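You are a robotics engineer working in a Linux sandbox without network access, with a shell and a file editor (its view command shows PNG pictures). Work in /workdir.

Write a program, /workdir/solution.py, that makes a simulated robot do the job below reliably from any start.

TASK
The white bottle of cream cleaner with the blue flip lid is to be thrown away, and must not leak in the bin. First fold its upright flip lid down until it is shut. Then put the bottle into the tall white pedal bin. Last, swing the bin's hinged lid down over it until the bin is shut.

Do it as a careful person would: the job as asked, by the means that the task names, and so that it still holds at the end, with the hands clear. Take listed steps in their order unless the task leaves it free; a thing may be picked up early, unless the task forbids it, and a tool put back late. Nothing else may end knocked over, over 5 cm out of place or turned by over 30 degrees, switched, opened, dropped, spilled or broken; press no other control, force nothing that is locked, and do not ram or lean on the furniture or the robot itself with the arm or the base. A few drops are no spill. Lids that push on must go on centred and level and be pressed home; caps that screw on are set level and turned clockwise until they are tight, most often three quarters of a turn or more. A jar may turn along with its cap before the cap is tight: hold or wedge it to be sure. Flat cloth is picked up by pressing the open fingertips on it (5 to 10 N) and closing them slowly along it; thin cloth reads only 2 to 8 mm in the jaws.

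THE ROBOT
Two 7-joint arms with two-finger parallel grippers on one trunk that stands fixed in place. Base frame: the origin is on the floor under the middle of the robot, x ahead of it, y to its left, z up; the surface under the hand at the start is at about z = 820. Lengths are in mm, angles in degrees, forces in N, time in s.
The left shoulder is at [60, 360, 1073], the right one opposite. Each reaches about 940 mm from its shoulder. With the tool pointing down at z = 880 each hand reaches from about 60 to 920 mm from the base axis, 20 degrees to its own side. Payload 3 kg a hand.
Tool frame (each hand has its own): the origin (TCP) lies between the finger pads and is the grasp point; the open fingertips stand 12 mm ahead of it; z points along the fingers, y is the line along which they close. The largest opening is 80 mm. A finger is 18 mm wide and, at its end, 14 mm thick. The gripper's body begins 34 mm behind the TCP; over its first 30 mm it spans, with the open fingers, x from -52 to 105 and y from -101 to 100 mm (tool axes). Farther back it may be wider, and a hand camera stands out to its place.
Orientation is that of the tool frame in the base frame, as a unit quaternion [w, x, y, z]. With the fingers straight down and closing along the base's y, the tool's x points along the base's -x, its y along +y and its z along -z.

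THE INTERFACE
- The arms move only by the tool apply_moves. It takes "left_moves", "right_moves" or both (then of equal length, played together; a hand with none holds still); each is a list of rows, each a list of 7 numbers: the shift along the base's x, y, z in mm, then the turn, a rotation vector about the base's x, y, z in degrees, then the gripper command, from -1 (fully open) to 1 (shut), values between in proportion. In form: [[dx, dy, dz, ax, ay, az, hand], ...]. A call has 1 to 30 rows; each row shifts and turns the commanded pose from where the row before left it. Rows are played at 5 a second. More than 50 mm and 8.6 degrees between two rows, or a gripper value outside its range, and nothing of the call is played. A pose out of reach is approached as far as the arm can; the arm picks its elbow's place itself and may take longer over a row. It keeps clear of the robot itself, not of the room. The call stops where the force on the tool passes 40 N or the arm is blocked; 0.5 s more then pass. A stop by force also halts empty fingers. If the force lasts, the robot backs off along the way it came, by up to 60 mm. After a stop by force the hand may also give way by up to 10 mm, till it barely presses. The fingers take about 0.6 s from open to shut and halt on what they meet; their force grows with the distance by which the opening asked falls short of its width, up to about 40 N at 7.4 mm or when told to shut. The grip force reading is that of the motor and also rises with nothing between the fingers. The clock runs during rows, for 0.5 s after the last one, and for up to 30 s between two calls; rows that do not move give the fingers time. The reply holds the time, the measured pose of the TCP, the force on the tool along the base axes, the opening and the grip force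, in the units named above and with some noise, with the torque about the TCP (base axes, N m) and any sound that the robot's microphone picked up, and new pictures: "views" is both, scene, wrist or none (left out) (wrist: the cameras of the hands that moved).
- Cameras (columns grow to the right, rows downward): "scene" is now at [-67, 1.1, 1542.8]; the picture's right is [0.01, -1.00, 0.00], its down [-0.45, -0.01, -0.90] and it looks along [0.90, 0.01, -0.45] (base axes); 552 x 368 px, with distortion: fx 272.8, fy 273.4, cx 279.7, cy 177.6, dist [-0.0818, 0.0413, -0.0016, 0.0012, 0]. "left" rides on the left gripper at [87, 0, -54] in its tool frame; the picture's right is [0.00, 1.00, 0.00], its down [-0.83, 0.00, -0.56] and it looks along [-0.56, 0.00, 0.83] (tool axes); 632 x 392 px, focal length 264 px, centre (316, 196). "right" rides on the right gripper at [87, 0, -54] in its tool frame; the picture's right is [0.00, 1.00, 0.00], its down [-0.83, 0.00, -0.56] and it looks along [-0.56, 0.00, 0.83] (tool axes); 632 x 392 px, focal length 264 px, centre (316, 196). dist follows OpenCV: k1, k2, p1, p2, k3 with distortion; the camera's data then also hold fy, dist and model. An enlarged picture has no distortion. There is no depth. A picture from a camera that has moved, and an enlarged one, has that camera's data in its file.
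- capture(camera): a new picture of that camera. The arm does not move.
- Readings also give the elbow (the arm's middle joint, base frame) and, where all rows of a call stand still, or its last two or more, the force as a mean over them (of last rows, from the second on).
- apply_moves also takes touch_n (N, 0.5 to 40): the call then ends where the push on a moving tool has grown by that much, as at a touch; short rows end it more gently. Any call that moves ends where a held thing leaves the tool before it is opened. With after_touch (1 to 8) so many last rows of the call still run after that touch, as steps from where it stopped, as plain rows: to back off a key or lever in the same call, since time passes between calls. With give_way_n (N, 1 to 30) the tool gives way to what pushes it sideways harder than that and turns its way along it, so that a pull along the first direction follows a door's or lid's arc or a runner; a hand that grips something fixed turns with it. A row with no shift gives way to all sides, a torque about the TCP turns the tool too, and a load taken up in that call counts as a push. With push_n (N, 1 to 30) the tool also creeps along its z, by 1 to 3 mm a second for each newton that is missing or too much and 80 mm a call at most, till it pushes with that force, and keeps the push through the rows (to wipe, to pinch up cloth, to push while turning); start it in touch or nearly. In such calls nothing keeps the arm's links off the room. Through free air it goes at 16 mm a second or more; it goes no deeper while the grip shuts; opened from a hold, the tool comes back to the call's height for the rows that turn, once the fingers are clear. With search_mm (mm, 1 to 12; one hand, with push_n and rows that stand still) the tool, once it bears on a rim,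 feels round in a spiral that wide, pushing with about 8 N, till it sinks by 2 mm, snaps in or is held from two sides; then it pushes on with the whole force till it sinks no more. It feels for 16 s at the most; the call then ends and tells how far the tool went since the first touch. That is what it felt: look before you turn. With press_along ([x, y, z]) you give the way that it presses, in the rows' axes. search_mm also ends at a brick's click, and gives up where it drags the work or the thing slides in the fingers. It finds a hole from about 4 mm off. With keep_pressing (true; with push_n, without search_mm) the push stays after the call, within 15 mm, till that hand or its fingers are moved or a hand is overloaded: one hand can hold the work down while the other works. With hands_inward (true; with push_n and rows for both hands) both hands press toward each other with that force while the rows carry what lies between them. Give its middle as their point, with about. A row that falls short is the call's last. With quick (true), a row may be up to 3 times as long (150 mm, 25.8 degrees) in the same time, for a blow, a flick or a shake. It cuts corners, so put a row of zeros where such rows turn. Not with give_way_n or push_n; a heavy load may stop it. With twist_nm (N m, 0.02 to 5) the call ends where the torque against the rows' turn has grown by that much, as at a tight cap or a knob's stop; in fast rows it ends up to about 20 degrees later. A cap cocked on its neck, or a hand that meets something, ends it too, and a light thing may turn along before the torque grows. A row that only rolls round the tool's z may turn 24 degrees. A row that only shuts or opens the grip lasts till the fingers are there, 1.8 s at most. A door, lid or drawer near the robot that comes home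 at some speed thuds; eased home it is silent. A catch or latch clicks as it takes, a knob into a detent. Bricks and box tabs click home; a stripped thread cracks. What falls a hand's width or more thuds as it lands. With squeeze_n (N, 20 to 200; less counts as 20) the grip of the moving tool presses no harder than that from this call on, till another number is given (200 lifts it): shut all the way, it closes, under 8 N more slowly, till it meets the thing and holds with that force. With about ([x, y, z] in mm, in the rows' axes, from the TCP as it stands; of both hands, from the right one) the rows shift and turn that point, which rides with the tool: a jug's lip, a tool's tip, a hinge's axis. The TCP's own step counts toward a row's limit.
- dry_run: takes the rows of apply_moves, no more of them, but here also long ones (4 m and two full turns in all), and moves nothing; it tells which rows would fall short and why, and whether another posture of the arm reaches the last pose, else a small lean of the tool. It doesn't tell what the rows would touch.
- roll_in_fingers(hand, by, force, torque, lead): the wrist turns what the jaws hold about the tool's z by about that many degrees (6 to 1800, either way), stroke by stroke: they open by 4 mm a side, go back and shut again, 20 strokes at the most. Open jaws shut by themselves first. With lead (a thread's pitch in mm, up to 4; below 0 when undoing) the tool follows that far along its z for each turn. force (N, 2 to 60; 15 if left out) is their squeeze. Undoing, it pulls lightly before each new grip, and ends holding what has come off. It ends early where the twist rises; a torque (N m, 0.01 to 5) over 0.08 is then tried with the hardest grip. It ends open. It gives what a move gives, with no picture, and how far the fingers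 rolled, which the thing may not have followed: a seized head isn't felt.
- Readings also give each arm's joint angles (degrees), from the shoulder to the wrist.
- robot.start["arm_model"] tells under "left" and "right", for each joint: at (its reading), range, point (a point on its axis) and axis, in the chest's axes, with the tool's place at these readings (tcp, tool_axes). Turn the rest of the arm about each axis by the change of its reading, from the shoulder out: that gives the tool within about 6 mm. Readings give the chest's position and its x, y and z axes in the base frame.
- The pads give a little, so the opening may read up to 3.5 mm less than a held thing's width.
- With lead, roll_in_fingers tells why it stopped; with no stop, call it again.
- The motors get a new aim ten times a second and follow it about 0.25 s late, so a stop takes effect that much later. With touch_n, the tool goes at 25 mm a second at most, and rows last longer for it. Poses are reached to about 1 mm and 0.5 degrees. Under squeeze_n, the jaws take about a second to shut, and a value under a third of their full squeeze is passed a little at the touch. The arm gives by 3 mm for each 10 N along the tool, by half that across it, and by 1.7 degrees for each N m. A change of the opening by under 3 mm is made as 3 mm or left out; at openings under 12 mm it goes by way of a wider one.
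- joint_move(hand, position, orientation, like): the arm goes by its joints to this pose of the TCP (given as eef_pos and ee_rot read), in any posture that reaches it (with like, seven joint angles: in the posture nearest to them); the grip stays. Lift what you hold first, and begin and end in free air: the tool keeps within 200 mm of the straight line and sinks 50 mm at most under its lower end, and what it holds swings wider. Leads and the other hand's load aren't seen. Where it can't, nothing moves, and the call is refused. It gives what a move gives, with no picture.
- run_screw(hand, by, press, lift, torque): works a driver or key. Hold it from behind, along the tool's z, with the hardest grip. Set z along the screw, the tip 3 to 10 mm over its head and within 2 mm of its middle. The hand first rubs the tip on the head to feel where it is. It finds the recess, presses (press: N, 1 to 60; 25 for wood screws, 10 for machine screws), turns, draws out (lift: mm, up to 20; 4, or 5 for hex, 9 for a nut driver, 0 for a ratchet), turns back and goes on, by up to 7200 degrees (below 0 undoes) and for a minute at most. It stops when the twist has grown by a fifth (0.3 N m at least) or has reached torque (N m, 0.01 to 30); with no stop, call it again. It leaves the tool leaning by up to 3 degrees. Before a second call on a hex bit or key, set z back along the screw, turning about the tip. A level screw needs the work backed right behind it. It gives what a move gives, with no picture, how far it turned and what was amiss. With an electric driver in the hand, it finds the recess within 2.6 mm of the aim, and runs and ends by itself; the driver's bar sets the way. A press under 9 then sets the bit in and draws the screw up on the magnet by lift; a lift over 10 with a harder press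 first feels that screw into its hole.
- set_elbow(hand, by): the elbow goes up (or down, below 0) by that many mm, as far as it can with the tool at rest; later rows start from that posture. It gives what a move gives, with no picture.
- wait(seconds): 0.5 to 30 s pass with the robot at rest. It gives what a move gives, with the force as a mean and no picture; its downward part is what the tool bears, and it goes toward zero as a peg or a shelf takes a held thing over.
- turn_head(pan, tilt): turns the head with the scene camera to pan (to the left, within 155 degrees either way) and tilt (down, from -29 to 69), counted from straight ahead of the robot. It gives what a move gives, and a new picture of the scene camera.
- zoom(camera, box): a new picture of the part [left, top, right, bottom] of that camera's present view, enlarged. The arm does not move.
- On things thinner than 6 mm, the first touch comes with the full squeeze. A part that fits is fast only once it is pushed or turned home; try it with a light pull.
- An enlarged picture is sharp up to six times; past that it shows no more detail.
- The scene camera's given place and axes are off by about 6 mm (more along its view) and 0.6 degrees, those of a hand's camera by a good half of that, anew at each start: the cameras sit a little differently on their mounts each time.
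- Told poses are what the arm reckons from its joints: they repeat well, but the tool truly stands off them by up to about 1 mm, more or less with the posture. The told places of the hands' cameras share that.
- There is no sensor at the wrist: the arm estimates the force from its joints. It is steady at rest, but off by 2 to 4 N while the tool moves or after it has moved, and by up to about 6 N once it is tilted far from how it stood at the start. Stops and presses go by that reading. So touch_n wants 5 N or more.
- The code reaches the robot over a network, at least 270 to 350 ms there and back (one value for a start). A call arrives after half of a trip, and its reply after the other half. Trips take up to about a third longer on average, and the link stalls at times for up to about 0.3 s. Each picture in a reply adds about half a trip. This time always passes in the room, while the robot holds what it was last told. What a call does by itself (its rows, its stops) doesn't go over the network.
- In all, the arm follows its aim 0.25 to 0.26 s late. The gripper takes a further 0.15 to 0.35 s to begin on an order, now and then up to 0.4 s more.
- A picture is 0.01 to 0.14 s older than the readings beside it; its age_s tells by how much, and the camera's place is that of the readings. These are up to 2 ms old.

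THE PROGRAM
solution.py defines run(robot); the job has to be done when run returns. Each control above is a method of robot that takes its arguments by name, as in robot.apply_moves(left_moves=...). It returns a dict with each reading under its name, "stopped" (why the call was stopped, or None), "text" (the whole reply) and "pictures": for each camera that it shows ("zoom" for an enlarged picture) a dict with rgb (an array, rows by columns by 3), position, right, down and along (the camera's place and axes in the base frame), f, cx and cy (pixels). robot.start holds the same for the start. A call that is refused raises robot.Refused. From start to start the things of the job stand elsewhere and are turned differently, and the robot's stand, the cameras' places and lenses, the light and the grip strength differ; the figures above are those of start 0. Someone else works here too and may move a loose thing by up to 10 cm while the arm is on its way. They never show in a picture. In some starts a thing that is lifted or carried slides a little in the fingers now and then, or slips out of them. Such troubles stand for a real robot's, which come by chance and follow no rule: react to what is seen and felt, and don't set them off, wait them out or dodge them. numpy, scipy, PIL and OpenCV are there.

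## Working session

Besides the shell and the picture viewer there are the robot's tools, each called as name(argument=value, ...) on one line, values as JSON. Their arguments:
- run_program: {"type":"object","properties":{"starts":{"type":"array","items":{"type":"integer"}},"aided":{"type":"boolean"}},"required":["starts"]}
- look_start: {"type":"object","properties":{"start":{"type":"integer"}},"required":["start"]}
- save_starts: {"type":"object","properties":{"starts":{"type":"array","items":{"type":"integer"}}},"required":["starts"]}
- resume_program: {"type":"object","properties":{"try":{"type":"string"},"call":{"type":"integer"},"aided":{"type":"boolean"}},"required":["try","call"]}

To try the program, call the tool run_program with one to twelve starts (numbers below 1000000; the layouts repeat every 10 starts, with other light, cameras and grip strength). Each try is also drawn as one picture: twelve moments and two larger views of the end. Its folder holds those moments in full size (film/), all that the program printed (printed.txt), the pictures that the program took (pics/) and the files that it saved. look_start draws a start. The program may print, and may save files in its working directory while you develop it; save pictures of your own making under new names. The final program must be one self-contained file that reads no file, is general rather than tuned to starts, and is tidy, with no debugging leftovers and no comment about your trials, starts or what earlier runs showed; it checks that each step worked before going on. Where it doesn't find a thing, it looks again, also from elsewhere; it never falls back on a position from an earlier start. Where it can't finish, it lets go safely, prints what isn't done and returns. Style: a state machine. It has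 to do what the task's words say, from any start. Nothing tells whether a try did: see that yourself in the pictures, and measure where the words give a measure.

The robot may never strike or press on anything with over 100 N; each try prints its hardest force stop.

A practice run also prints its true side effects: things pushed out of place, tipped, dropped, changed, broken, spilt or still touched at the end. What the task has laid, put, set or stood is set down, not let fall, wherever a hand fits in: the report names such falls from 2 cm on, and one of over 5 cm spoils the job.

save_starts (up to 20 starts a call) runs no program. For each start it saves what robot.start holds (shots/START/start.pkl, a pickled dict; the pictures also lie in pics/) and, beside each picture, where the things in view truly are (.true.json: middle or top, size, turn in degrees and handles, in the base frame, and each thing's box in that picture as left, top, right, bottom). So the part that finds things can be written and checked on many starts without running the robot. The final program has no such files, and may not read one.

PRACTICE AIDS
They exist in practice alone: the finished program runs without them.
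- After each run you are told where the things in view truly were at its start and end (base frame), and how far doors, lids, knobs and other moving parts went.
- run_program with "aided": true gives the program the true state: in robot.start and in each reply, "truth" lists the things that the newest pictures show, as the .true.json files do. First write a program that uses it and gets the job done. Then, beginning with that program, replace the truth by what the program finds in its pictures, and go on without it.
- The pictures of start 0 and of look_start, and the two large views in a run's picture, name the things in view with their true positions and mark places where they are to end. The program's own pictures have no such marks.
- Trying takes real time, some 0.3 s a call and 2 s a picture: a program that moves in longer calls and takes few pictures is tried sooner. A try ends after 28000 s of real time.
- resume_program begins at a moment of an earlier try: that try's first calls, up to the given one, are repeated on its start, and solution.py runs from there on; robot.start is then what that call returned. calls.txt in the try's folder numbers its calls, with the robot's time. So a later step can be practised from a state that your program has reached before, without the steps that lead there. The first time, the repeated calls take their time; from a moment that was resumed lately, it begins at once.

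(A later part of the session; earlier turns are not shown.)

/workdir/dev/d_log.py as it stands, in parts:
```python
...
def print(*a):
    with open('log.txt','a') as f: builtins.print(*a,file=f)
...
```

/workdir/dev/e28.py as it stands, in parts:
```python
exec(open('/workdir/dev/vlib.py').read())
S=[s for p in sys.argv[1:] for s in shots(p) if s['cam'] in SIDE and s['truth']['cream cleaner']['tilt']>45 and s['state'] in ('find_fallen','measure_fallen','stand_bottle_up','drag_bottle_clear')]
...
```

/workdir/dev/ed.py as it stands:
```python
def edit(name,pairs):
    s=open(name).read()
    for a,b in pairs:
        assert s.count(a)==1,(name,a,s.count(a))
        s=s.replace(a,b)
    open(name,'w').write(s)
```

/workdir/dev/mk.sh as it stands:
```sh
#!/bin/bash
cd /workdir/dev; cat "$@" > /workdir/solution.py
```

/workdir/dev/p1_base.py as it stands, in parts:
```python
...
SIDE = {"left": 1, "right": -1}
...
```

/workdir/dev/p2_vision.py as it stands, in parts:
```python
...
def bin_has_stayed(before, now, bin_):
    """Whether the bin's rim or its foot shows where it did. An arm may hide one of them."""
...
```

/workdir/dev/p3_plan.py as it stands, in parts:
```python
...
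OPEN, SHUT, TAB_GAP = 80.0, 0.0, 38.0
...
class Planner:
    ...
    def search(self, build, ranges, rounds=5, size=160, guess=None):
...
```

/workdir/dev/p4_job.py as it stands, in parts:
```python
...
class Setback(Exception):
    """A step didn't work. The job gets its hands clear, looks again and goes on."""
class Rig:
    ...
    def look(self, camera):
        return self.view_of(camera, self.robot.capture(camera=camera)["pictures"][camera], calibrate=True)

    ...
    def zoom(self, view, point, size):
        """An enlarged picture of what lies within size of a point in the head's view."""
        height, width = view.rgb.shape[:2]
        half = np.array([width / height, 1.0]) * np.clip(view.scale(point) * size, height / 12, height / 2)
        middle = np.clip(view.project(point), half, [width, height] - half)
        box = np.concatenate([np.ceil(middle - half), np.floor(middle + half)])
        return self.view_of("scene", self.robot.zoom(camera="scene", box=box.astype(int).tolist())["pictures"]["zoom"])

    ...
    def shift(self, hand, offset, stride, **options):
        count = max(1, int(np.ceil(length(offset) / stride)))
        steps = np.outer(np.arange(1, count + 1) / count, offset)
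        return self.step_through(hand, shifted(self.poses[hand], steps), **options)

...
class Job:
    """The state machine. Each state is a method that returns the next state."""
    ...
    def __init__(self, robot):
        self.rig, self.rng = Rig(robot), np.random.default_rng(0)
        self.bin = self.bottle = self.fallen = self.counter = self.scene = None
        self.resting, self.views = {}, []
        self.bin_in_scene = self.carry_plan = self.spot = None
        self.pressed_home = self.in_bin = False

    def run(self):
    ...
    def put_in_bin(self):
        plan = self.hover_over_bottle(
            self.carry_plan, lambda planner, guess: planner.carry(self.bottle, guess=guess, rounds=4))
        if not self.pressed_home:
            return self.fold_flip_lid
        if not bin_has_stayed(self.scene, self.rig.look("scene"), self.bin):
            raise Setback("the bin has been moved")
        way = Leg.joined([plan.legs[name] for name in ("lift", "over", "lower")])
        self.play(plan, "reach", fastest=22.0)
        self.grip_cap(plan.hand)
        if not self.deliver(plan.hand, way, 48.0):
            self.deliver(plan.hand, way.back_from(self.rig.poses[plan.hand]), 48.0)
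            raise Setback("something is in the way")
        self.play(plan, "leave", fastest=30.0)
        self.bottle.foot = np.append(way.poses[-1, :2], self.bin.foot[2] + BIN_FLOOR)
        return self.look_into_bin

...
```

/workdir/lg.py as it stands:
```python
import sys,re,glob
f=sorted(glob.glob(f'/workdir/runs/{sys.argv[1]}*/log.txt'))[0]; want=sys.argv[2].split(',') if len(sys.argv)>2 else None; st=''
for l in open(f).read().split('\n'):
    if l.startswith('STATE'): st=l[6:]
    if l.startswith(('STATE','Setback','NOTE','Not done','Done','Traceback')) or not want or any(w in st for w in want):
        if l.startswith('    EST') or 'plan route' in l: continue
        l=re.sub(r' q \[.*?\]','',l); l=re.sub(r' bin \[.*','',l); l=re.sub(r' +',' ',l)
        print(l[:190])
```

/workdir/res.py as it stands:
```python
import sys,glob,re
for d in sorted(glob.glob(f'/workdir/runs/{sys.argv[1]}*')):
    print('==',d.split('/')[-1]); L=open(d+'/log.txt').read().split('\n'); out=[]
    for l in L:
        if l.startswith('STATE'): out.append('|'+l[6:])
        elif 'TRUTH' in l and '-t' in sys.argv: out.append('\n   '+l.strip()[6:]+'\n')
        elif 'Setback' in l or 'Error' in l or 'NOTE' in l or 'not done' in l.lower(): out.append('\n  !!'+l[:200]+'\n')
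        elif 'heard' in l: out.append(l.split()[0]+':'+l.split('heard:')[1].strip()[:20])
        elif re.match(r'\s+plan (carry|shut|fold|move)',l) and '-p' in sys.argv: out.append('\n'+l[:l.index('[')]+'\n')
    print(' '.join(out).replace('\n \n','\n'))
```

run_program(starts=[230,231,232,233,234,235,236,237,238,239,240,241], aided=true)

```text
start 230: the program ran to its end; ended at 139 s after 58 calls; force stops 0; side effects: none; picture: runs/040_start230/film.png
truly, at the start (base frame, mm): cream cleaner flip lid middle [629.0, -266.0, 1046.0], turned to 100.0 degrees (shut 0.0, open 150.0); cream cleaner middle [621.0, -292.0, 923.0], turned -17.0 degrees; pedal bin middle [684.0, 177.0, 992.0], turned 5.0 degrees; pedal bin lid middle [671.0, 324.0, 1294.0], turned to 94.0 degrees (shut 0.0, open 94.0)
truly, at the end (base frame, mm): cream cleaner flip lid middle [691.0, 178.0, 1054.0], turned to -0.0 degrees (shut 0.0, open 150.0); cream cleaner middle [691.0, 178.0, 947.0], turned -51.0 degrees; pedal bin middle [684.0, 177.0, 992.0], turned 5.0 degrees; pedal bin lid middle [684.0, 176.0, 1183.0], turned to -0.0 degrees (shut 0.0, open 94.0)
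truly, parts that move: cream cleaner flip lid turns from 0 (shut) to 150 (open) degrees: 100 at the start, -0 to 100 on the way, -0 at the end; pedal bin lid turns from 0 (shut) to 94 (open) degrees: 94 at the start, -0 to 94 on the way, -0 at the end; pedal turns from 0 (shut) to 6 (open) degrees: -0 at the start, -0 to -0 on the way, -0 at the end; kitchen scale tare button slides from 0 (shut) to 2 (open) mm: -0 at the start, -0 to -0 on the way, -0 at the end; top drawer of the left unit slides from 0 (shut) to 635 (open) mm: 0 at the start, 0 to 0 on the way, 0 at the end; rice cooker heat dial turns from 210 (shut) to 0 (open) degrees: 210 at the start, 210 to 210 on the way, 210 at the end

start 231: the program ran to its end; ended at 167 s after 57 calls; force stops 0; side effects: none; picture: runs/040_start231/film.png
truly, at the start (base frame, mm): cream cleaner flip lid middle [744.0, -149.0, 1046.0], turned to 100.0 degrees (shut 0.0, open 150.0); cream cleaner middle [718.0, -158.0, 923.0], turned -72.0 degrees; pedal bin middle [742.0, 44.0, 992.0], turned -176.0 degrees; pedal bin lid middle [752.0, -104.0, 1294.0], turned to 94.0 degrees (shut 0.0, open 94.0)
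truly, at the end (base frame, mm): cream cleaner flip lid middle [758.0, 60.0, 1054.0], turned to -0.0 degrees (shut 0.0, open 150.0); cream cleaner middle [759.0, 60.0, 947.0], turned -67.0 degrees; pedal bin middle [742.0, 44.0, 992.0], turned -176.0 degrees; pedal bin lid middle [742.0, 45.0, 1183.0], turned to -0.0 degrees (shut 0.0, open 94.0)
truly, parts that move: cream cleaner flip lid turns from 0 (shut) to 150 (open) degrees: 100 at the start, -0 to 100 on the way, -0 at the end; pedal bin lid turns from 0 (shut) to 94 (open) degrees: 94 at the start, -0 to 94 on the way, -0 at the end; kitchen scale tare button slides from 0 (shut) to 2 (open) mm: -0 at the start, -0 to -0 on the way, -0 at the end; pedal turns from 0 (shut) to 6 (open) degrees: -0 at the start, -0 to -0 on the way, -0 at the end; top drawer of the left unit slides from 0 (shut) to 635 (open) mm: 0 at the start, 0 to 0 on the way, 0 at the end; rice cooker heat dial turns from 210 (shut) to 0 (open) degrees: 210 at the start, 210 to 210 on the way, 210 at the end

start 232: the program ran to its end; ended at 110 s after 43 calls; force stops 0; side effects: none; picture: runs/040_start232/film.png
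truly, at the start (base frame, mm): cream cleaner flip lid middle [420.0, -313.0, 1046.0], turned to 100.0 degrees (shut 0.0, open 150.0); cream cleaner middle [429.0, -287.0, 923.0], turned 161.0 degrees; pedal bin middle [500.0, 140.0, 992.0], turned -90.0 degrees; pedal bin lid middle [648.0, 140.0, 1294.0], turned to 94.0 degrees (shut 0.0, open 94.0); spice jar middle [875.0, 253.0, 1620.0], turned -82.0 degrees; kettle lid middle [881.0, 545.0, 1035.0], turned to -0.0 degrees (shut 0.0, open 82.0)
truly, at the end (base frame, mm): cream cleaner flip lid middle [505.0, 142.0, 1054.0], turned to -0.0 degrees (shut 0.0, open 150.0); cream cleaner middle [504.0, 142.0, 947.0], turned 150.0 degrees; pedal bin middle [500.0, 140.0, 992.0], turned -90.0 degrees; pedal bin lid middle [499.0, 140.0, 1183.0], turned to -0.0 degrees (shut 0.0, open 94.0); measuring jug middle [400.0, 505.0, 892.0], turned -90.0 degrees
truly, parts that move: cream cleaner flip lid turns from 0 (shut) to 150 (open) degrees: 100 at the start, -0 to 100 on the way, -0 at the end; pedal bin lid turns from 0 (shut) to 94 (open) degrees: 94 at the start, -0 to 94 on the way, -0 at the end; kettle lid turns from 0 (shut) to 82 (open) degrees: -0 at the start, -0 to -0 on the way, -0 at the end; kitchen scale tare button slides from 0 (shut) to 2 (open) mm: -0 at the start, -0 to -0 on the way, -0 at the end; top drawer of the left unit slides from 0 (shut) to 635 (open) mm: 0 at the start, 0 to 0 on the way, 0 at the end; pedal turns from 0 (shut) to 6 (open) degrees: -0 at the start, -0 to -0 on the way, -0 at the end; rice cooker heat dial turns from 210 (shut) to 0 (open) degrees: 210 at the start, 210 to 210 on the way, 210 at the end

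start 233: the program ran to its end; ended at 109 s after 42 calls; force stops 0; side effects: none; picture: runs/040_start233/film.png
truly, at the start (base frame, mm): cream cleaner flip lid middle [472.0, -211.0, 1046.0], turned to 100.0 degrees (shut 0.0, open 150.0); cream cleaner middle [491.0, -191.0, 923.0], turned 137.0 degrees; pedal bin middle [500.0, 190.0, 992.0], turned -90.0 degrees; pedal bin lid middle [648.0, 190.0, 1294.0], turned to 94.0 degrees (shut 0.0, open 94.0); saucepan lid middle [632.0, -550.0, 935.0], turned 0.0 degrees; spice jar middle [875.0, 303.0, 1620.0], turned -82.0 degrees; rice cooker lid middle [883.0, 250.0, 1035.0], turned -90.0 degrees; spice jar middle [871.0, 240.0, 1620.0], turned -99.0 degrees
truly, at the end (base frame, mm): cream cleaner flip lid middle [496.0, 205.0, 1054.0], turned to -0.0 degrees (shut 0.0, open 150.0); cream cleaner middle [496.0, 205.0, 947.0], turned -134.0 degrees; pedal bin middle [500.0, 190.0, 992.0], turned -90.0 degrees; pedal bin lid middle [499.0, 190.0, 1183.0], turned to -0.0 degrees (shut 0.0, open 94.0); measuring jug middle [400.0, 555.0, 892.0], turned -90.0 degrees
truly, parts that move: cream cleaner flip lid turns from 0 (shut) to 150 (open) degrees: 100 at the start, -0 to 100 on the way, -0 at the end; pedal bin lid turns from 0 (shut) to 94 (open) degrees: 94 at the start, -0 to 94 on the way, -0 at the end; kitchen scale tare button slides from 0 (shut) to 2 (open) mm: -0 at the start, -0 to -0 on the way, -0 at the end; top drawer of the left unit slides from 0 (shut) to 635 (open) mm: 0 at the start, 0 to 0 on the way, 0 at the end; pedal turns from 0 (shut) to 6 (open) degrees: -0 at the start, -0 to -0 on the way, -0 at the end; rice cooker heat dial turns from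 210 (shut) to 0 (open) degrees: 210 at the start, 210 to 210 on the way, 210 at the end

start 234: the program ran to its end; ended at 162 s after 61 calls; force stops 0; side effects: none; picture: runs/040_start234/film.png
truly, at the start (base frame, mm): cream cleaner flip lid middle [716.0, -317.0, 1046.0], turned to 100.0 degrees (shut 0.0, open 150.0); cream cleaner middle [727.0, -292.0, 923.0], turned 156.0 degrees; pedal bin middle [670.0, 237.0, 992.0], turned -96.0 degrees; pedal bin lid middle [817.0, 221.0, 1294.0], turned to 94.0 degrees (shut 0.0, open 94.0)
truly, at the end (base frame, mm): cream cleaner flip lid middle [677.0, 240.0, 1054.0], turned to -0.0 degrees (shut 0.0, open 150.0); cream cleaner middle [677.0, 240.0, 947.0], turned -106.0 degrees; pedal bin middle [670.0, 237.0, 992.0], turned -96.0 degrees; pedal bin lid middle [669.0, 237.0, 1183.0], turned to -0.0 degrees (shut 0.0, open 94.0)
truly, parts that move: cream cleaner flip lid turns from 0 (shut) to 150 (open) degrees: 100 at the start, -0 to 100 on the way, -0 at the end; pedal bin lid turns from 0 (shut) to 94 (open) degrees: 94 at the start, -0 to 94 on the way, -0 at the end; kitchen scale tare button slides from 0 (shut) to 2 (open) mm: -0 at the start, -0 to -0 on the way, -0 at the end; top drawer of the left unit slides from 0 (shut) to 635 (open) mm: 0 at the start, 0 to 0 on the way, 0 at the end; pedal turns from 0 (shut) to 6 (open) degrees: -0 at the start, -0 to -0 on the way, -0 at the end; rice cooker heat dial turns from 210 (shut) to 0 (open) degrees: 210 at the start, 210 to 210 on the way, 210 at the end

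start 235: the program ran to its end; ended at 126 s after 41 calls; force stops 0; side effects: none; picture: runs/040_start235/film.png
truly, at the start (base frame, mm): cream cleaner flip lid middle [495.0, -189.0, 1046.0], turned to 100.0 degrees (shut 0.0, open 150.0); cream cleaner middle [519.0, -177.0, 923.0], turned 116.0 degrees; pedal bin middle [700.0, 190.0, 992.0], turned -90.0 degrees; pedal bin lid middle [848.0, 190.0, 1294.0], turned to 94.0 degrees (shut 0.0, open 94.0)
truly, at the end (base frame, mm): cream cleaner flip lid middle [708.0, 189.0, 1054.0], turned to -0.0 degrees (shut 0.0, open 150.0); cream cleaner middle [708.0, 189.0, 947.0], turned 106.0 degrees; pedal bin middle [700.0, 190.0, 992.0], turned -90.0 degrees; pedal bin lid middle [699.0, 190.0, 1183.0], turned to -0.0 degrees (shut 0.0, open 94.0)
truly, parts that move: cream cleaner flip lid turns from 0 (shut) to 150 (open) degrees: 100 at the start, -0 to 100 on the way, -0 at the end; pedal bin lid turns from 0 (shut) to 94 (open) degrees: 94 at the start, -0 to 94 on the way, -0 at the end; kitchen scale tare button slides from 0 (shut) to 2 (open) mm: -0 at the start, -0 to -0 on the way, -0 at the end; pedal turns from 0 (shut) to 6 (open) degrees: -0 at the start, -0 to -0 on the way, -0 at the end; rice cooker heat dial turns from 210 (shut) to 0 (open) degrees: 210 at the start, 210 to 210 on the way, 210 at the end

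start 236: the program ran to its end; ended at 102 s after 40 calls; force stops 0; side effects: none; picture: runs/040_start236/film.png
truly, at the start (base frame, mm): cream cleaner flip lid middle [717.0, -219.0, 1046.0], turned to 100.0 degrees (shut 0.0, open 150.0); cream cleaner middle [696.0, -202.0, 923.0], turned -129.0 degrees; pedal bin middle [680.0, 86.0, 992.0], turned -11.0 degrees; pedal bin lid middle [707.0, 231.0, 1294.0], turned to 94.0 degrees (shut 0.0, open 94.0)
truly, at the end (base frame, mm): cream cleaner flip lid middle [688.0, 107.0, 1054.0], turned to -0.0 degrees (shut 0.0, open 150.0); cream cleaner middle [688.0, 107.0, 947.0], turned -58.0 degrees; pedal bin middle [680.0, 86.0, 992.0], turned -11.0 degrees; pedal bin lid middle [680.0, 85.0, 1183.0], turned to -0.0 degrees (shut 0.0, open 94.0)
truly, parts that move: cream cleaner flip lid turns from 0 (shut) to 150 (open) degrees: 100 at the start, -0 to 100 on the way, -0 at the end; pedal bin lid turns from 0 (shut) to 94 (open) degrees: 94 at the start, -0 to 94 on the way, -0 at the end; pedal turns from 0 (shut) to 6 (open) degrees: -0 at the start, -0 to -0 on the way, -0 at the end; kitchen scale tare button slides from 0 (shut) to 2 (open) mm: -0 at the start, -0 to -0 on the way, -0 at the end; top drawer of the left unit slides from 0 (shut) to 635 (open) mm: 0 at the start, 0 to 0 on the way, 0 at the end; rice cooker heat dial turns from 210 (shut) to 0 (open) degrees: 210 at the start, 210 to 210 on the way, 210 at the end

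start 237: the program ran to its end; ended at 103 s after 41 calls; force stops 0; side effects: none; picture: runs/040_start237/film.png
truly, at the start (base frame, mm): cream cleaner flip lid middle [459.0, -282.0, 1046.0], turned to 100.0 degrees (shut 0.0, open 150.0); cream cleaner middle [476.0, -260.0, 923.0], turned 142.0 degrees; pedal bin middle [484.0, 119.0, 992.0], turned 176.0 degrees; pedal bin lid middle [475.0, -29.0, 1294.0], turned to 94.0 degrees (shut 0.0, open 94.0)
truly, at the end (base frame, mm): cream cleaner flip lid middle [482.0, 131.0, 1054.0], turned to -0.0 degrees (shut 0.0, open 150.0); cream cleaner middle [482.0, 130.0, 947.0], turned -125.0 degrees; pedal bin middle [484.0, 119.0, 992.0], turned 176.0 degrees; pedal bin lid middle [484.0, 120.0, 1183.0], turned to -0.0 degrees (shut 0.0, open 94.0)
truly, parts that move: cream cleaner flip lid turns from 0 (shut) to 150 (open) degrees: 100 at the start, -0 to 100 on the way, -0 at the end; pedal bin lid turns from 0 (shut) to 94 (open) degrees: 94 at the start, -0 to 94 on the way, -0 at the end; kitchen scale tare button slides from 0 (shut) to 2 (open) mm: -0 at the start, -0 to -0 on the way, -0 at the end; top drawer of the left unit slides from 0 (shut) to 635 (open) mm: 0 at the start, 0 to 0 on the way, 0 at the end; pedal turns from 0 (shut) to 6 (open) degrees: -0 at the start, -0 to -0 on the way, -0 at the end; rice cooker heat dial turns from 210 (shut) to 0 (open) degrees: 210 at the start, 210 to 210 on the way, 210 at the end

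start 238: the program ran to its end; ended at 111 s after 42 calls; force stops 0; side effects: none; picture: runs/040_start238/film.png
truly, at the start (base frame, mm): cream cleaner flip lid middle [396.0, -29.0, 1046.0], turned to 100.0 degrees (shut 0.0, open 150.0); cream cleaner middle [413.0, -51.0, 923.0], turned 38.0 degrees; pedal bin middle [550.0, 140.0, 992.0], turned -90.0 degrees; pedal bin lid middle [698.0, 140.0, 1294.0], turned to 94.0 degrees (shut 0.0, open 94.0)
truly, at the end (base frame, mm): cream cleaner flip lid middle [546.0, 150.0, 1054.0], turned to -0.0 degrees (shut 0.0, open 150.0); cream cleaner middle [546.0, 149.0, 947.0], turned 155.0 degrees; pedal bin middle [550.0, 140.0, 992.0], turned -90.0 degrees; pedal bin lid middle [549.0, 140.0, 1183.0], turned to -0.0 degrees (shut 0.0, open 94.0); measuring jug middle [450.0, 505.0, 892.0], turned -90.0 degrees
truly, parts that move: cream cleaner flip lid turns from 0 (shut) to 150 (open) degrees: 100 at the start, -0 to 100 on the way, -0 at the end; pedal bin lid turns from 0 (shut) to 94 (open) degrees: 94 at the start, -0 to 94 on the way, -0 at the end; pedal turns from 0 (shut) to 6 (open) degrees: -0 at the start, -0 to -0 on the way, -0 at the end; kitchen scale tare button slides from 0 (shut) to 2 (open) mm: -0 at the start, -0 to -0 on the way, -0 at the end

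start 239: the program ran to its end; ended at 108 s after 42 calls; force stops 0; side effects: none; picture: runs/040_start239/film.png
truly, at the start (base frame, mm): cream cleaner flip lid middle [467.0, -176.0, 1046.0], turned to 100.0 degrees (shut 0.0, open 150.0); cream cleaner middle [492.0, -186.0, 923.0], turned 69.0 degrees; pedal bin middle [600.0, 140.0, 992.0], turned -90.0 degrees; pedal bin lid middle [748.0, 140.0, 1294.0], turned to 94.0 degrees (shut 0.0, open 94.0)
truly, at the end (base frame, mm): cream cleaner flip lid middle [597.0, 158.0, 1054.0], turned to -0.0 degrees (shut 0.0, open 150.0); cream cleaner middle [597.0, 157.0, 947.0], turned -176.0 degrees; pedal bin middle [600.0, 140.0, 992.0], turned -90.0 degrees; pedal bin lid middle [599.0, 140.0, 1183.0], turned to -0.0 degrees (shut 0.0, open 94.0)
truly, parts that move: cream cleaner flip lid turns from 0 (shut) to 150 (open) degrees: 100 at the start, -0 to 100 on the way, -0 at the end; pedal bin lid turns from 0 (shut) to 94 (open) degrees: 94 at the start, -0 to 94 on the way, -0 at the end; kitchen scale tare button slides from 0 (shut) to 2 (open) mm: -0 at the start, -0 to -0 on the way, -0 at the end; pedal turns from 0 (shut) to 6 (open) degrees: -0 at the start, -0 to -0 on the way, -0 at the end

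start 240: the program ran to its end; ended at 260 s after 90 calls; force stops 0; side effects: none; picture: runs/040_start240/film.png
truly, at the start (base frame, mm): cream cleaner flip lid middle [629.0, -266.0, 1046.0], turned to 100.0 degrees (shut 0.0, open 150.0); cream cleaner middle [621.0, -292.0, 923.0], turned -17.0 degrees; pedal bin middle [684.0, 177.0, 992.0], turned 5.0 degrees; pedal bin lid middle [671.0, 324.0, 1294.0], turned to 94.0 degrees (shut 0.0, open 94.0)
truly, at the end (base frame, mm): cream cleaner flip lid middle [620.0, -270.0, 1030.0], turned to -0.0 degrees (shut 0.0, open 150.0); cream cleaner middle [620.0, -270.0, 923.0], turned -22.0 degrees; pedal bin middle [684.0, 177.0, 992.0], turned 5.0 degrees; pedal bin lid middle [671.0, 324.0, 1294.0], turned to 94.0 degrees (shut 0.0, open 94.0)
truly, parts that move: cream cleaner flip lid turns from 0 (shut) to 150 (open) degrees: 100 at the start, -0 to 100 on the way, -0 at the end; pedal bin lid turns from 0 (shut) to 94 (open) degrees: 94 at the start, 94 to 94 on the way, 94 at the end; pedal turns from 0 (shut) to 6 (open) degrees: -0 at the start, -0 to -0 on the way, -0 at the end; kitchen scale tare button slides from 0 (shut) to 2 (open) mm: -0 at the start, -0 to -0 on the way, -0 at the end; top drawer of the left unit slides from 0 (shut) to 635 (open) mm: 0 at the start, 0 to 0 on the way, 0 at the end

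start 241: the program ran to its end; ended at 175 s after 61 calls; force stops 0; side effects: none; picture: runs/040_start241/film.png
truly, at the start (base frame, mm): cream cleaner flip lid middle [744.0, -149.0, 1046.0], turned to 100.0 degrees (shut 0.0, open 150.0); cream cleaner middle [718.0, -158.0, 923.0], turned -72.0 degrees; pedal bin middle [742.0, 44.0, 992.0], turned -176.0 degrees; pedal bin lid middle [752.0, -104.0, 1294.0], turned to 94.0 degrees (shut 0.0, open 94.0)
truly, at the end (base frame, mm): cream cleaner flip lid middle [757.0, 58.0, 1054.0], turned to -0.0 degrees (shut 0.0, open 150.0); cream cleaner middle [758.0, 59.0, 947.0], turned -57.0 degrees; pedal bin middle [742.0, 44.0, 992.0], turned -176.0 degrees; pedal bin lid middle [742.0, 45.0, 1183.0], turned to -0.0 degrees (shut 0.0, open 94.0)
truly, parts that move: cream cleaner flip lid turns from 0 (shut) to 150 (open) degrees: 100 at the start, -0 to 100 on the way, -0 at the end; pedal bin lid turns from 0 (shut) to 94 (open) degrees: 94 at the start, -0 to 94 on the way, -0 at the end; kitchen scale tare button slides from 0 (shut) to 2 (open) mm: -0 at the start, -0 to -0 on the way, -0 at the end; pedal turns from 0 (shut) to 6 (open) degrees: -0 at the start, -0 to -0 on the way, -0 at the end; top drawer of the left unit slides from 0 (shut) to 635 (open) mm: 0 at the start, 0 to 0 on the way, 0 at the end
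```

```bash
cd /workdir; python3 res.py 040 | cut -c1-200; python3 lg.py 040_start240 choose,move,put | cut -c1-170 | grep -v "capture\|STATE get_clear\|STATE find_bin\|STATE look_into" | head -60
```

```text
== 040_start230
|draw_back |find_bin |look_into_bin |find_bottle |fold_flip_lid #16:click |choose_hand |move_bottle |put_in_bin |look_into_bin |shut_bin |find_bin
== 040_start231
|draw_back |find_bin |look_into_bin |find_bottle |fold_flip_lid #16:click |choose_hand |move_bottle |put_in_bin |look_into_bin |shut_bin |find_bin
== 040_start232
|draw_back |find_bin |look_into_bin |find_bottle |fold_flip_lid #16:click |choose_hand |put_in_bin |look_into_bin |shut_bin #40:thud |find_bin
== 040_start233
|draw_back |find_bin |look_into_bin |find_bottle |fold_flip_lid #16:click |choose_hand |put_in_bin |look_into_bin |shut_bin |find_bin
== 040_start234
|draw_back |find_bin |look_into_bin |find_bottle |fold_flip_lid #16:click |choose_hand |move_bottle |put_in_bin |look_into_bin |shut_bin |find_bin
== 040_start235
|draw_back |find_bin |look_into_bin |find_bottle |fold_flip_lid #16:click |choose_hand |put_in_bin |look_into_bin |shut_bin |find_bin
== 040_start236
|draw_back |find_bin |look_into_bin |find_bottle |fold_flip_lid #16:click |choose_hand |put_in_bin |look_into_bin |shut_bin |find_bin
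== 040_start237
|draw_back |find_bin |look_into_bin |find_bottle |fold_flip_lid #16:click |choose_hand |put_in_bin |look_into_bin |shut_bin |find_bin
== 040_start238
|draw_back |find_bin |look_into_bin |find_bottle |fold_flip_lid #16:click |choose_hand |put_in_bin |look_into_bin |shut_bin #39:thud |find_bin
== 040_start239
|draw_back |find_bin |look_into_bin |find_bottle |fold_flip_lid #16:click |choose_hand |put_in_bin |look_into_bin |shut_bin |find_bin
== 040_start240
|draw_back |find_bin |look_into_bin |find_bottle |fold_flip_lid #16:click |choose_hand |move_bottle 
  !!Setback in move_bottle: the bottle came down early
 |get_clear |find_bin |look_into_bin |find_bottle |choose_hand |put_in_bin 
  !!Setback in put_in_bin: the bin has been moved
 |get_clear |find_bin |look_into_bin |find_bottle |choose_hand |put_in_bin 
  !!Setback in put_in_bin: the bin has been moved
 |get_clear |find_bin |look_into_bin |find_bottle |choose_hand |put_in_bin 
  !!Setback in put_in_bin: the bin has been moved
 |get_clear |find_bin |look_into_bin |find_bottle |choose_hand |put_in_bin 
  !!Setback in put_in_bin: the bin has been moved
 |get_clear |find_bin |look_into_bin |find_bottle |choose_hand |put_in_bin 
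  !!Setback in put_in_bin: the bin has been moved
 |get_clear 
  !!Not done: the bottle is not in the bin; the bin is not shut

== 040_start241
|draw_back |find_bin |look_into_bin |find_bottle |fold_flip_lid #16:click |choose_hand |move_bottle |put_in_bin |look_into_bin |shut_bin |find_bin
STATE draw_back
STATE find_bottle
STATE fold_flip_lid
STATE choose_hand
 plan carry right cost 67.1 fault 5.6 t 4.8 start:150 reach:49 lift:71 over:13 lower:-2 leave:5 [0, 0, -54, 15, 157, -61, 33, 56, 202, 200, 19, 66, 13, 118, 28, 54, 8, -5
 plan carry left cost 84.2 fault 192.9 t 5.1 start:84 reach:31 lift:31 over:30 lower:6 leave:7 [0, 0, -34, 16, 49, -141, -52, 20, 172, 229, 47, -31, 2, 85, 47, -52, 7, 24
 plan carry left cost 16.1 fault 0.0 t 4.4 start:111 reach:48 lift:71 over:26 lower:10 leave:9 [2, 189, 34, 12, 160, -14, -55, 1, 242, 152, 47, -23, 4, 52, 36, -62, 3, 4,
STATE move_bottle
 plan move_over right cost 2.6 fault 0.0 t 0.7 start:153 reach:48 lift:59 over:58 lower:48 leave:58 [38, 0, -36]
 #20 [55.5] right 6r p [ 621.2 -292.6 1119.5] F [0.4, -0.1, -0.3] w 79.8 0.1 
 plan move_over right cost 1.8 fault 0.0 t 0.8 start:153 reach:48 lift:59 over:58 lower:48 leave:58 [38, 0, -36]
 #22 [58.0] right 1r p [ 622.1 -291.8 1119. ] F [-0.5, -0.5, -0.7] w 79.8 0.1 
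 #23 [59.9] right 5r p [ 622.3 -291.6 1014.5] F [0.4, -0.2, 1.2] w 79.8 0.1 
 #24 [61.4] right 1r p [ 622.1 -291.7 1014.8] F [0.2, 0.0, 0.7] w 39.5 26.4 
 #25 [62.6] right 1r p [ 622.5 -291.7 1029.6] F [0.5, -0.3, -1.8] w 41.4 0.0 
 TRUTH bottle [621.0, -293.0, 923.0] tilt 0 flip -0.0
 #26 [63.7] right 1r p [ 622.2 -268.8 1028.8] F [-0.4, -2.8, 3.5] w 39.7 26.9 
 TRUTH bottle [620.0, -270.0, 923.0] tilt 0 flip -0.0
 #27 [65.1] right 7r p [ 622.1 -268.5 1028.8] F [0.3, -0.5, -4.1] w 39.7 27.4 stopped in row 3 (right hand): the force on the tool changed by as much as was a
 TRUTH bottle [620.0, -270.0, 923.0] tilt 0 flip 0.1
 #28 [66.6] right 1r p [ 622.4 -268. 1029. ] F [0.9, 0.1, -0.4] w 79.8 0.0 
 TRUTH bottle [620.0, -270.0, 923.0] tilt 0 flip -0.0
Setback in move_bottle: the bottle came down early
STATE find_bottle
STATE choose_hand
 plan carry right cost 62.2 fault 4.8 t 5.0 start:150 reach:49 lift:73 over:20 lower:-1 leave:4 [0, 0, 112, 15, 196, 23, -25, 47, 201, 179, 37, 41, 12, 118, 28, 55, 8, -5
 plan carry left cost 24.0 fault 0.0 t 4.4 start:124 reach:49 lift:69 over:22 lower:10 leave:9 [0, 0, -66, 16, 20, -8, 26, 0, 246, 199, 31, 15, 11, 52, 36, -66, 0, -2, 0,
STATE put_in_bin
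 #38 [98.5] left 16r p [ 601.5 -239.8 1117.7] F [-1.6, -1.2, -0.6] w 80.0 0.2 
 plan carry left cost 27.4 fault 0.0 t 1.4 start:113 reach:49 lift:69 over:21 lower:10 leave:7 [0, 0, -54, 16, 20, -8, 10, 13, 249, 199, 29, 10, 9, 66, 35, -70, 1, 0, 0, 
 #40 [102.7] left 2r p [ 602.6 -246.8 1116.8] F [0.0, -0.6, 0.2] w 80.0 0.0 
Setback in put_in_bin: the bin has been moved
STATE find_bottle
STATE choose_hand
 plan carry right cost 59.7 fault 4.7 t 4.1 start:150 reach:49 lift:74 over:19 lower:-1 leave:5 [0, 0, 124, 15, 128, 13, -38, 32, 240, 156, 42, 39, 13, 120, 40, 50, 8, -5
 plan carry left cost 19.5 fault 0.0 t 4.5 start:115 reach:49 lift:73 over:27 lower:10 leave:10 [0, 0, -65, 16, 24, 1, -33, 10, 242, 151, 47, -22, 1, 76, 36, -65, -2, 2, 
STATE put_in_bin
 #50 [133.9] left 16r p [ 600.4 -238.7 1118.1] F [-1.6, 0.9, 0.0] w 80.0 0.0 
 plan carry left cost 24.8 fault 0.0 t 1.7 start:103 reach:49 lift:69 over:28 lower:10 leave:10 [0, 0, -51, 16, 20, 1, -23, 16, 242, 152, 46, -25, 1, 76, 37, -65, -1, 4, 
 #52 [137.8] left 3r p [ 601.1 -247.5 1117.8] F [-2.2, -0.4, -1.5] w 80.0 0.1 
Setback in put_in_bin: the bin has been moved
STATE find_bottle
STATE choose_hand
 plan carry right cost 82.2 fault 5.3 t 4.7 start:150 reach:49 lift:75 over:10 lower:-1 leave:5 [0, 0, 77, 15, 211, -170, -19, 37, 215, 199, 26, 68, 10, 115, 15, 52, 8, -
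 plan carry left cost 22.6 fault 0.0 t 4.4 start:118 reach:49 lift:69 over:25 lower:10 leave:11 [0, 0, -69, 16, 20, -24, -28, 13, 233, 188, 32, -45, -1, 75, 42, -66, -1, 
STATE put_in_bin
 #62 [174.0] left 16r p [ 602. -238.1 1119.4] F [0.1, -0.9, -1.5] w 80.0 0.0 
 plan carry left cost 26.1 fault 0.0 t 1.4 start:106 reach:49 lift:69 over:22 lower:11 leave:9 [0, 0, -54, 16, 20, -23, -21, 23, 237, 190, 29, -42, -1, 76, 40, -74, -1, -
 #64 [177.7] left 3r p [ 602.8 -247.5 1120. ] F [-2.4, -0.4, -1.8] w 80.0 0.1 
Setback in put_in_bin: the bin has been moved
STATE find_bottle
STATE choose_hand
 plan carry right cost 71.6 fault 5.2 t 4.8 start:150 reach:49 lift:78 over:15 lower:-1 leave:5 [0, 0, 127, 15, 204, -105, -28, 60, 243, 204, 17, 55, 13, 120, 30, 52, 8, 
 plan carry left cost 27.8 fault 0.0 t 4.8 start:113 reach:49 lift:69 over:27 lower:8 leave:7 [0, 0, -61, 15, 20, -21, 73, 108, 217, 170, 44, -19, 6, 27, 33, -59, -8, 7, 
STATE put_in_bin
 #74 [211.2] left 16r p [ 601.6 -242.4 1120.7] F [-1.3, -0.3, -2.0] w 80.0 0.0 
 plan carry left cost 36.1 fault 0.0 t 1.7 start:102 reach:49 lift:69 over:26 lower:8 leave:7 [0, 0, -48, 16, 20, -13, 73, 107, 235, 187, 44, -15, 6, 28, 33, -78, -7, 7, 
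 #76 [215.8] left 3r p [ 601.4 -250.3 1118.6] F [-1.7, -0.7, -0.3] w 80.0 0.1 
Setback in put_in_bin: the bin has been moved
STATE find_bottle
```

```bash
cd /workdir/dev; cat > /tmp/ed1.py <<'E'
import sys; sys.path.insert(0,'/workdir/dev')
from ed import edit
edit('p4_job.py',[
('''        if not bin_has_stayed(self.scene, self.rig.look("scene"), self.bin):
            raise Setback("the bin has been moved")
''','''        self.bin_in_doubt = not (self.bin_in_doubt or bin_has_stayed(self.scene, self.rig.look("scene"), self.bin))
        if self.bin_in_doubt:
            raise Setback("the bin is hidden or has been moved, so it is measured once more")
'''),
('''        self.pressed_home = self.in_bin = False
''','''        self.pressed_home = self.in_bin = self.bin_in_doubt = False
''')])
E
python3 /tmp/ed1.py; cd /workdir; python3 - <<'E'
import glob,re,numpy as np
n=0
for f in sorted(glob.glob('runs/0[1-4]*/log.txt')):
    prev=None; st=''; last=''; has=False
    for l in open(f):
        if l.startswith('STATE'): st=l[6:].strip()
        if l.startswith('  #'): last=l
        m=re.search(r'TRUTH bottle \[(.*?)\] tilt (\S+) flip (\S+) bin \[(.*?)\]',l)
        if m:
            has=True
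            b=np.array(eval(m[1])); B=np.array(eval(m[4]))
            if prev is not None:
                w=re.search(r' w (\S+) (\S+)',last)
                if np.linalg.norm(B-prev[1])>5: print(f,st,'BIN',prev[1],B,last[:60].strip())
                if np.linalg.norm(b-prev[0])>8 and b[2]==923 and prev[0][2]==923 and st not in('move_bottle',) : print(f,st,'BOT',prev[0],b,last[:90].strip())
            prev=(b,B)
    n+=has
print(n)
E
```

```text
runs/013_start3/log.txt shut_bin BIN [500. 190.] [507. 197.] #37 [77.2] left 3r p [ 648.4  163.2 1436.6] F [-1.6, -3.5,
runs/017_start23/log.txt shut_bin BIN [500. 190.] [513. 198.] #59 [152.1] right 3r p [ 648.5  162.2 1441. ] F [-3.3, -2.
runs/017_start23/log.txt shut_bin BIN [513. 198.] [519. 201.] #60 [158.9] right 30r p [ 391.7  169.4 1306. ] F [-2.9, 1.
81
```

```bash
cd /workdir; for r in 040_start232 040_start238 040_start233; do grep -A22 "STATE shut_bin" runs/$r/log.txt | grep -v "plan route" | sed 's/ q \[[^]]*\]//; s/TRUTH bottle.*bin/bin/' | cut -c1-210 | head -14; done; grep -c thud runs/0[2-4]*/log.txt | grep -v ":0" | tr '\n' ' '
```

```text
STATE shut_bin
    plan shut_bin left cost 33.3 fault 0.0 t 2.1 start:22 reach:19 swing:6 settle:5 leave:25 [-1, 36, 37, 60, -10, -3, 76, 32, -7]
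    plan shut_bin right cost 13.3 fault 0.0 t 2.0 start:27 reach:14 swing:8 settle:7 leave:7 [0, 14, -9, -50, -21, -4, 43, 23, -3]
  #34 [78.3] left 8r p [ 299.8  430.4 1299.3] F [1.9, -0.1, -1.7] w 80.1 0.1 
  #35 [82.3] right 14r p [ 648.3   70.9 1472.1] F [0.5, 0.9, 0.5] w 79.4 0.1 
  #36 [83.8] right 3r p [ 645.4  124.9 1427.4] F [0.6, 1.1, 1.1] w 79.4 0.0 
  #37 [85.5] right 1r p [ 645.5  124.7 1427.5] F [0.4, 1.4, 0.8] w 38.1 0.1 
  #38 [92.4] right 30r p [ 369.4  148.  1238.3] F [-1.3, -0.3, 0.1] w 38.1 0.9 
        bin [500.0, 140.0] -90.0 lid 11.3
  #39 [93.8] right 2r p [ 362.1  149.5 1213. ] F [-1.4, 0.8, -0.3] w 38.1 1.0 
        bin [500.0, 140.0] -90.0 lid 5.7
  #40 [99.7] right 25r p [ 357.7  149.4 1175.3] F [-0.4, -0.4, 0.6] w 38.1 0.1  heard: thud
        bin [500.0, 140.0] -90.0 lid -0.0
  #41 [101.5] right 4r p [ 288.1  177.  1175.7] F [-1.2, -0.2, 0.6] w 38.1 0.0 
STATE shut_bin
    plan shut_bin left cost 24.1 fault 0.0 t 2.2 start:25 reach:19 swing:6 settle:5 leave:20 [0, 44, 44, 42, -19, -13, 83, 31, -6]
    plan shut_bin right cost 15.9 fault 0.0 t 2.1 start:34 reach:16 swing:7 settle:6 leave:11 [0, 38, 13, -50, -29, 12, 9, 13, -2]
  #33 [81.0] left 8r p [ 299.7  429.2 1298.9] F [-0.2, -1.7, -2.0] w 79.9 0.1 
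  #34 [85.0] right 15r p [ 700.2   60.  1454. ] F [1.4, 0.5, -2.4] w 79.9 0.1 
  #35 [86.7] right 3r p [ 696.9  113.  1408.2] F [0.8, -0.4, -3.9] w 79.9 0.1 
  #36 [89.1] right 1r p [ 697.   112.5 1408.3] F [0.1, -0.3, -3.8] w 38.5 0.1 
  #37 [96.0] right 30r p [ 426.1  140.  1242.7] F [1.7, -0.4, -1.8] w 38.7 0.5 
        bin [550.0, 140.0] -90.0 lid 12.0
  #38 [97.3] right 2r p [ 416.1  141.3 1213.1] F [1.7, -2.3, -2.5] w 38.7 0.3 
        bin [550.0, 140.0] -90.0 lid 5.3
  #39 [102.4] right 21r p [ 409.9  140.8 1177.3] F [2.7, -0.9, 0.1] w 38.5 0.2  heard: thud
        bin [550.0, 140.0] -90.0 lid -0.0
  #40 [104.1] right 4r p [ 331.   146.2 1176.9] F [2.6, -0.2, -0.9] w 38.5 0.0 
STATE shut_bin
    plan shut_bin left cost 29.6 fault 0.0 t 2.2 start:22 reach:22 swing:5 settle:5 leave:22 [-1, 43, 61, 30, -18, -10, 88, 32, -5]
    plan shut_bin right cost 18.9 fault 0.0 t 2.3 start:27 reach:16 swing:6 settle:5 leave:10 [0, 44, 50, 74, -2, -9, 63, 14, 3]
    plan shut_bin left cost 22.7 fault 0.0 t 2.1 start:23 reach:23 swing:7 settle:6 leave:24 [-1, 9, 1, 49, -19, -8, 87, 32, -7]
  #33 [81.1] left 7r p [ 300.9  429.6 1300. ] F [-1.1, -0.2, 0.1] w 80.1 0.0 
  #34 [85.6] right 17r p [ 645.4   57.2 1424. ] F [1.9, -0.8, -0.3] w 79.5 0.1 
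  #35 [86.9] right 2r p [ 644.8  124.8 1405.3] F [1.5, -0.6, 1.2] w 79.5 0.0 
  #36 [88.4] right 1r p [ 644.8  124.6 1405.6] F [2.2, -1.9, 1.0] w 38.4 0.1 
  #37 [95.4] right 30r p [ 378.9  174.9 1266.2] F [0.8, -0.4, -0.4] w 38.6 0.8 
        bin [500.0, 190.0] -90.0 lid 17.2
  #38 [96.9] right 3r p [ 363.4  177.1 1223.9] F [1.6, -0.7, 0.5] w 38.4 0.7 
        bin [500.0, 190.0] -90.0 lid 7.6
  #39 [102.0] right 21r p [ 356.7  177.2 1188.2] F [1.3, -0.6, 2.3] w 38.4 0.0 
        bin [500.0, 190.0] -90.0 lid -0.0
runs/021_start39/log.txt:1 runs/021_start41/log.txt:1 runs/021_start42/log.txt:1 runs/026_start41/log.txt:1 runs/026_start44/log.txt:1 runs/026_start45/log.txt:1 runs/026_start46/log.txt:1 runs/026_start47/log.txt:1 runs/026_start50/log.txt:1 runs/026_start51/log.txt:1 runs/026_start53/log.txt:1 runs/026_start55/log.txt:1 runs/028_start100/log.txt:1 runs/029_start211/log.txt:1 runs/029_start212/log.txt:1 runs/029_start214/log.txt:1 runs/029_start218/log.txt:1 runs/029_start219/log.txt:1 runs/029_start221/log.txt:1 runs/040_start232/log.txt:1 runs/040_start238/log.txt:1 
```

```bash
cd /workdir/dev; cat > x_settle.py <<'E'

def _exp(self):
    hand='right'; self.rig.jaws[hand]=TAB_GAP
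    self.rig.robot.capture(camera='scene')
    d=np.array([357.7-362.1,-0.1,1175.3-1213.0])/25
    for k in range(25): self.rig.shift(hand,d,5.)
    z=self.rig.robot.zoom(camera='right',box=[200,200,432,344])
Job.draw_back=_exp
_run3=run
def run(robot):
    robot.start['pictures']={h:robot.capture(camera=h)['pictures'][h] for h in SIDE}
    _run3(robot)
E
./mk.sh p1_base.py p2_vision.py p3_plan.py p4_job.py d_log.py x_settle.py
```

```text
(no output)
```

resume_program(try="040_start232", call=39, aided=true)

```text
start 232: the program ran to its end; ended at 123 s after 29 calls; force stops 0; side effects: none; picture: runs/041_start232/film.png
truly, at the start (base frame, mm): cream cleaner flip lid middle [420.0, -313.0, 1046.0], turned to 100.0 degrees (shut 0.0, open 150.0); cream cleaner middle [429.0, -287.0, 923.0], turned 161.0 degrees; pedal bin middle [500.0, 140.0, 992.0], turned -90.0 degrees; pedal bin lid middle [648.0, 140.0, 1294.0], turned to 94.0 degrees (shut 0.0, open 94.0); spice jar middle [875.0, 253.0, 1620.0], turned -82.0 degrees; kettle lid middle [881.0, 545.0, 1035.0], turned to -0.0 degrees (shut 0.0, open 82.0)
truly, at the end (base frame, mm): pedal bin middle [500.0, 140.0, 992.0], turned -90.0 degrees; pedal bin lid middle [499.0, 140.0, 1183.0], turned to -0.0 degrees (shut 0.0, open 94.0); pedal middle [350.0, 140.0, 859.0], turned to -0.0 degrees (shut 0.0, open 6.0); measuring jug middle [400.0, 505.0, 892.0], turned -90.0 degrees
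truly, parts that move: cream cleaner flip lid turns from 0 (shut) to 150 (open) degrees: 100 at the start, -0 to 100 on the way, -0 at the end; pedal bin lid turns from 0 (shut) to 94 (open) degrees: 94 at the start, 0 to 94 on the way, -0 at the end; kettle lid turns from 0 (shut) to 82 (open) degrees: -0 at the start, -0 to -0 on the way, -0 at the end; kitchen scale tare button slides from 0 (shut) to 2 (open) mm: -0 at the start, -0 to -0 on the way, -0 at the end; top drawer of the left unit slides from 0 (shut) to 635 (open) mm: 0 at the start, 0 to 0 on the way, 0 at the end; pedal turns from 0 (shut) to 6 (open) degrees: -0 at the start, -0 to -0 on the way, -0 at the end; rice cooker heat dial turns from 210 (shut) to 0 (open) degrees: 210 at the start, 210 to 210 on the way, 210 at the end
```

```bash
cd /workdir; sed 's/ q \[[^]]*\]//; s/TRUTH bottle.*lid/lid/' runs/041*/log.txt | tr -s ' ' | awk '/^ #/{printf "\n%s",$0;next}{printf "%s",$0}' | sed 's/right 1r p//; s/ w 38.*\( 0\.[0-9]\| 1\.[0-9]\)/ /' | cut -c1-120
```

```text
 #1 capture {'camera': 'scene'} lid 5.8
 #2 [96.7]  [ 361.9 149.7 1211.8] F [-1.2, 0.9, -0.6]   lid 5.4
 #3 [97.8]  [ 361.5 149.6 1209.9] F [-0.1, -0.2, 1.1]   lid 5.1
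 #4 [98.9]  [ 361.4 149.6 1208.4] F [-0.7, -1.0, 0.7]   lid 4.7
 #5 [99.9]  [ 361.2 149.4 1206.9] F [-0.8, -0.6, -0.1]   lid 4.5
 #6 [101.0]  [ 361.2 149.6 1205.1] F [-2.1, 0.5, 0.7]   lid 4.1
 #7 [102.1]  [ 361. 149.6 1204. ] F [-1.4, 0.5, 0.1]   lid 3.8
 #8 [103.2]  [ 361. 149.6 1202.3] F [-1.2, 0.4, 0.3]   lid 3.5
 #9 [104.2]  [ 360.7 149.6 1200.6] F [-0.8, 0.2, 0.1]   lid 3.1
 #10 [105.4]  [ 361. 149.5 1199.4] F [-1.2, -0.8, -0.5]   lid 2.8
 #11 [106.5]  [ 359.9 149.4 1197.6] F [-2.6, 0.8, 0.1]   lid 2.3
 #12 [107.6]  [ 359.8 149.5 1196.4] F [-2.7, -0.1, 1.3]   lid 2.1
 #13 [108.7]  [ 359.6 149.7 1194.8] F [-0.8, 0.0, -0.1] 
 #14 [109.7]  [ 359.7 149.6 1193.5] F [-1.2, -0.7, -2.3] 
 #15 [110.8]  [ 359.7 149.3 1191.9] F [-2.2, -1.2, -1.4] 
 #16 [111.8]  [ 359.4 149.6 1190.7] F [-2.4, -0.6, -0.5] 
 #17 [113.0]  [ 358.6 149.5 1188.6] F [-1.5, 0.0, -0.8] 
 #18 [114.1]  [ 358.5 149.3 1187.3] F [-2.5, 0.7, -0.2] 
 #19 [115.1]  [ 358.8 149.4 1186.1] F [-1.1, -0.5, 1.4]   lid -0.0
 #20 [116.2]  [ 358.6 149.2 1184.1] F [-0.8, 0.3, 0.7]  
 #21 [117.3]  [ 358.5 149.6 1183. ] F [-0.5, -0.8, 1.2]  
 #22 [118.4]  [ 358.1 149.1 1181.4] F [-1.2, -0.9, 1.2]  
 #23 [119.5]  [ 358.3 149.1 1179.8] F [-2.3, -1.1, 0.6]  
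 #24 [120.6]  [ 357.7 149.2 1178.5] F [-2.7, -0.1, 0.6]  
 #25 [121.7]  [ 358.2 149.2 1177.1] F [-2.4, 0.8, 1.2]  
 #26 [122.7]  [ 357.4 148.9 1175.7] F [-1.5, 1.5, 1.5]  
 #27 zoom {'camera': 'right', 'box': [200, 200, 432, 344]}Not done: the flip lid is not shut; the bottle is not in the b
```

```bash
cd /workdir/dev; sed -i 's/^    for k in range(25): self.rig.shift(hand,d,5.)/    self.rig.shift(hand,np.array([-4.,0,-12]),2.)\n    for k in range(12): self.rig.shift(hand,d,5.)/' x_settle.py; ./mk.sh p1_base.py p2_vision.py p3_plan.py p4_job.py d_log.py x_settle.py
```

```text
(no output)
```

resume_program(try="040_start232", call=39, aided=true)

```text
start 232: the program ran to its end; ended at 112 s after 17 calls; force stops 0; side effects: none; picture: runs/042_start232/film.png
truly, at the start (base frame, mm): cream cleaner flip lid middle [420.0, -313.0, 1046.0], turned to 100.0 degrees (shut 0.0, open 150.0); cream cleaner middle [429.0, -287.0, 923.0], turned 161.0 degrees; pedal bin middle [500.0, 140.0, 992.0], turned -90.0 degrees; pedal bin lid middle [648.0, 140.0, 1294.0], turned to 94.0 degrees (shut 0.0, open 94.0); spice jar middle [875.0, 253.0, 1620.0], turned -82.0 degrees; kettle lid middle [881.0, 545.0, 1035.0], turned to -0.0 degrees (shut 0.0, open 82.0)
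truly, at the end (base frame, mm): pedal bin middle [500.0, 140.0, 992.0], turned -90.0 degrees; pedal bin lid middle [499.0, 140.0, 1183.0], turned to -0.0 degrees (shut 0.0, open 94.0); pedal middle [350.0, 140.0, 859.0], turned to -0.0 degrees (shut 0.0, open 6.0); measuring jug middle [400.0, 505.0, 892.0], turned -90.0 degrees
truly, parts that move: cream cleaner flip lid turns from 0 (shut) to 150 (open) degrees: 100 at the start, -0 to 100 on the way, -0 at the end; pedal bin lid turns from 0 (shut) to 94 (open) degrees: 94 at the start, -0 to 94 on the way, -0 at the end; kettle lid turns from 0 (shut) to 82 (open) degrees: -0 at the start, -0 to -0 on the way, -0 at the end; pedal turns from 0 (shut) to 6 (open) degrees: -0 at the start, -0 to -0 on the way, -0 at the end
```

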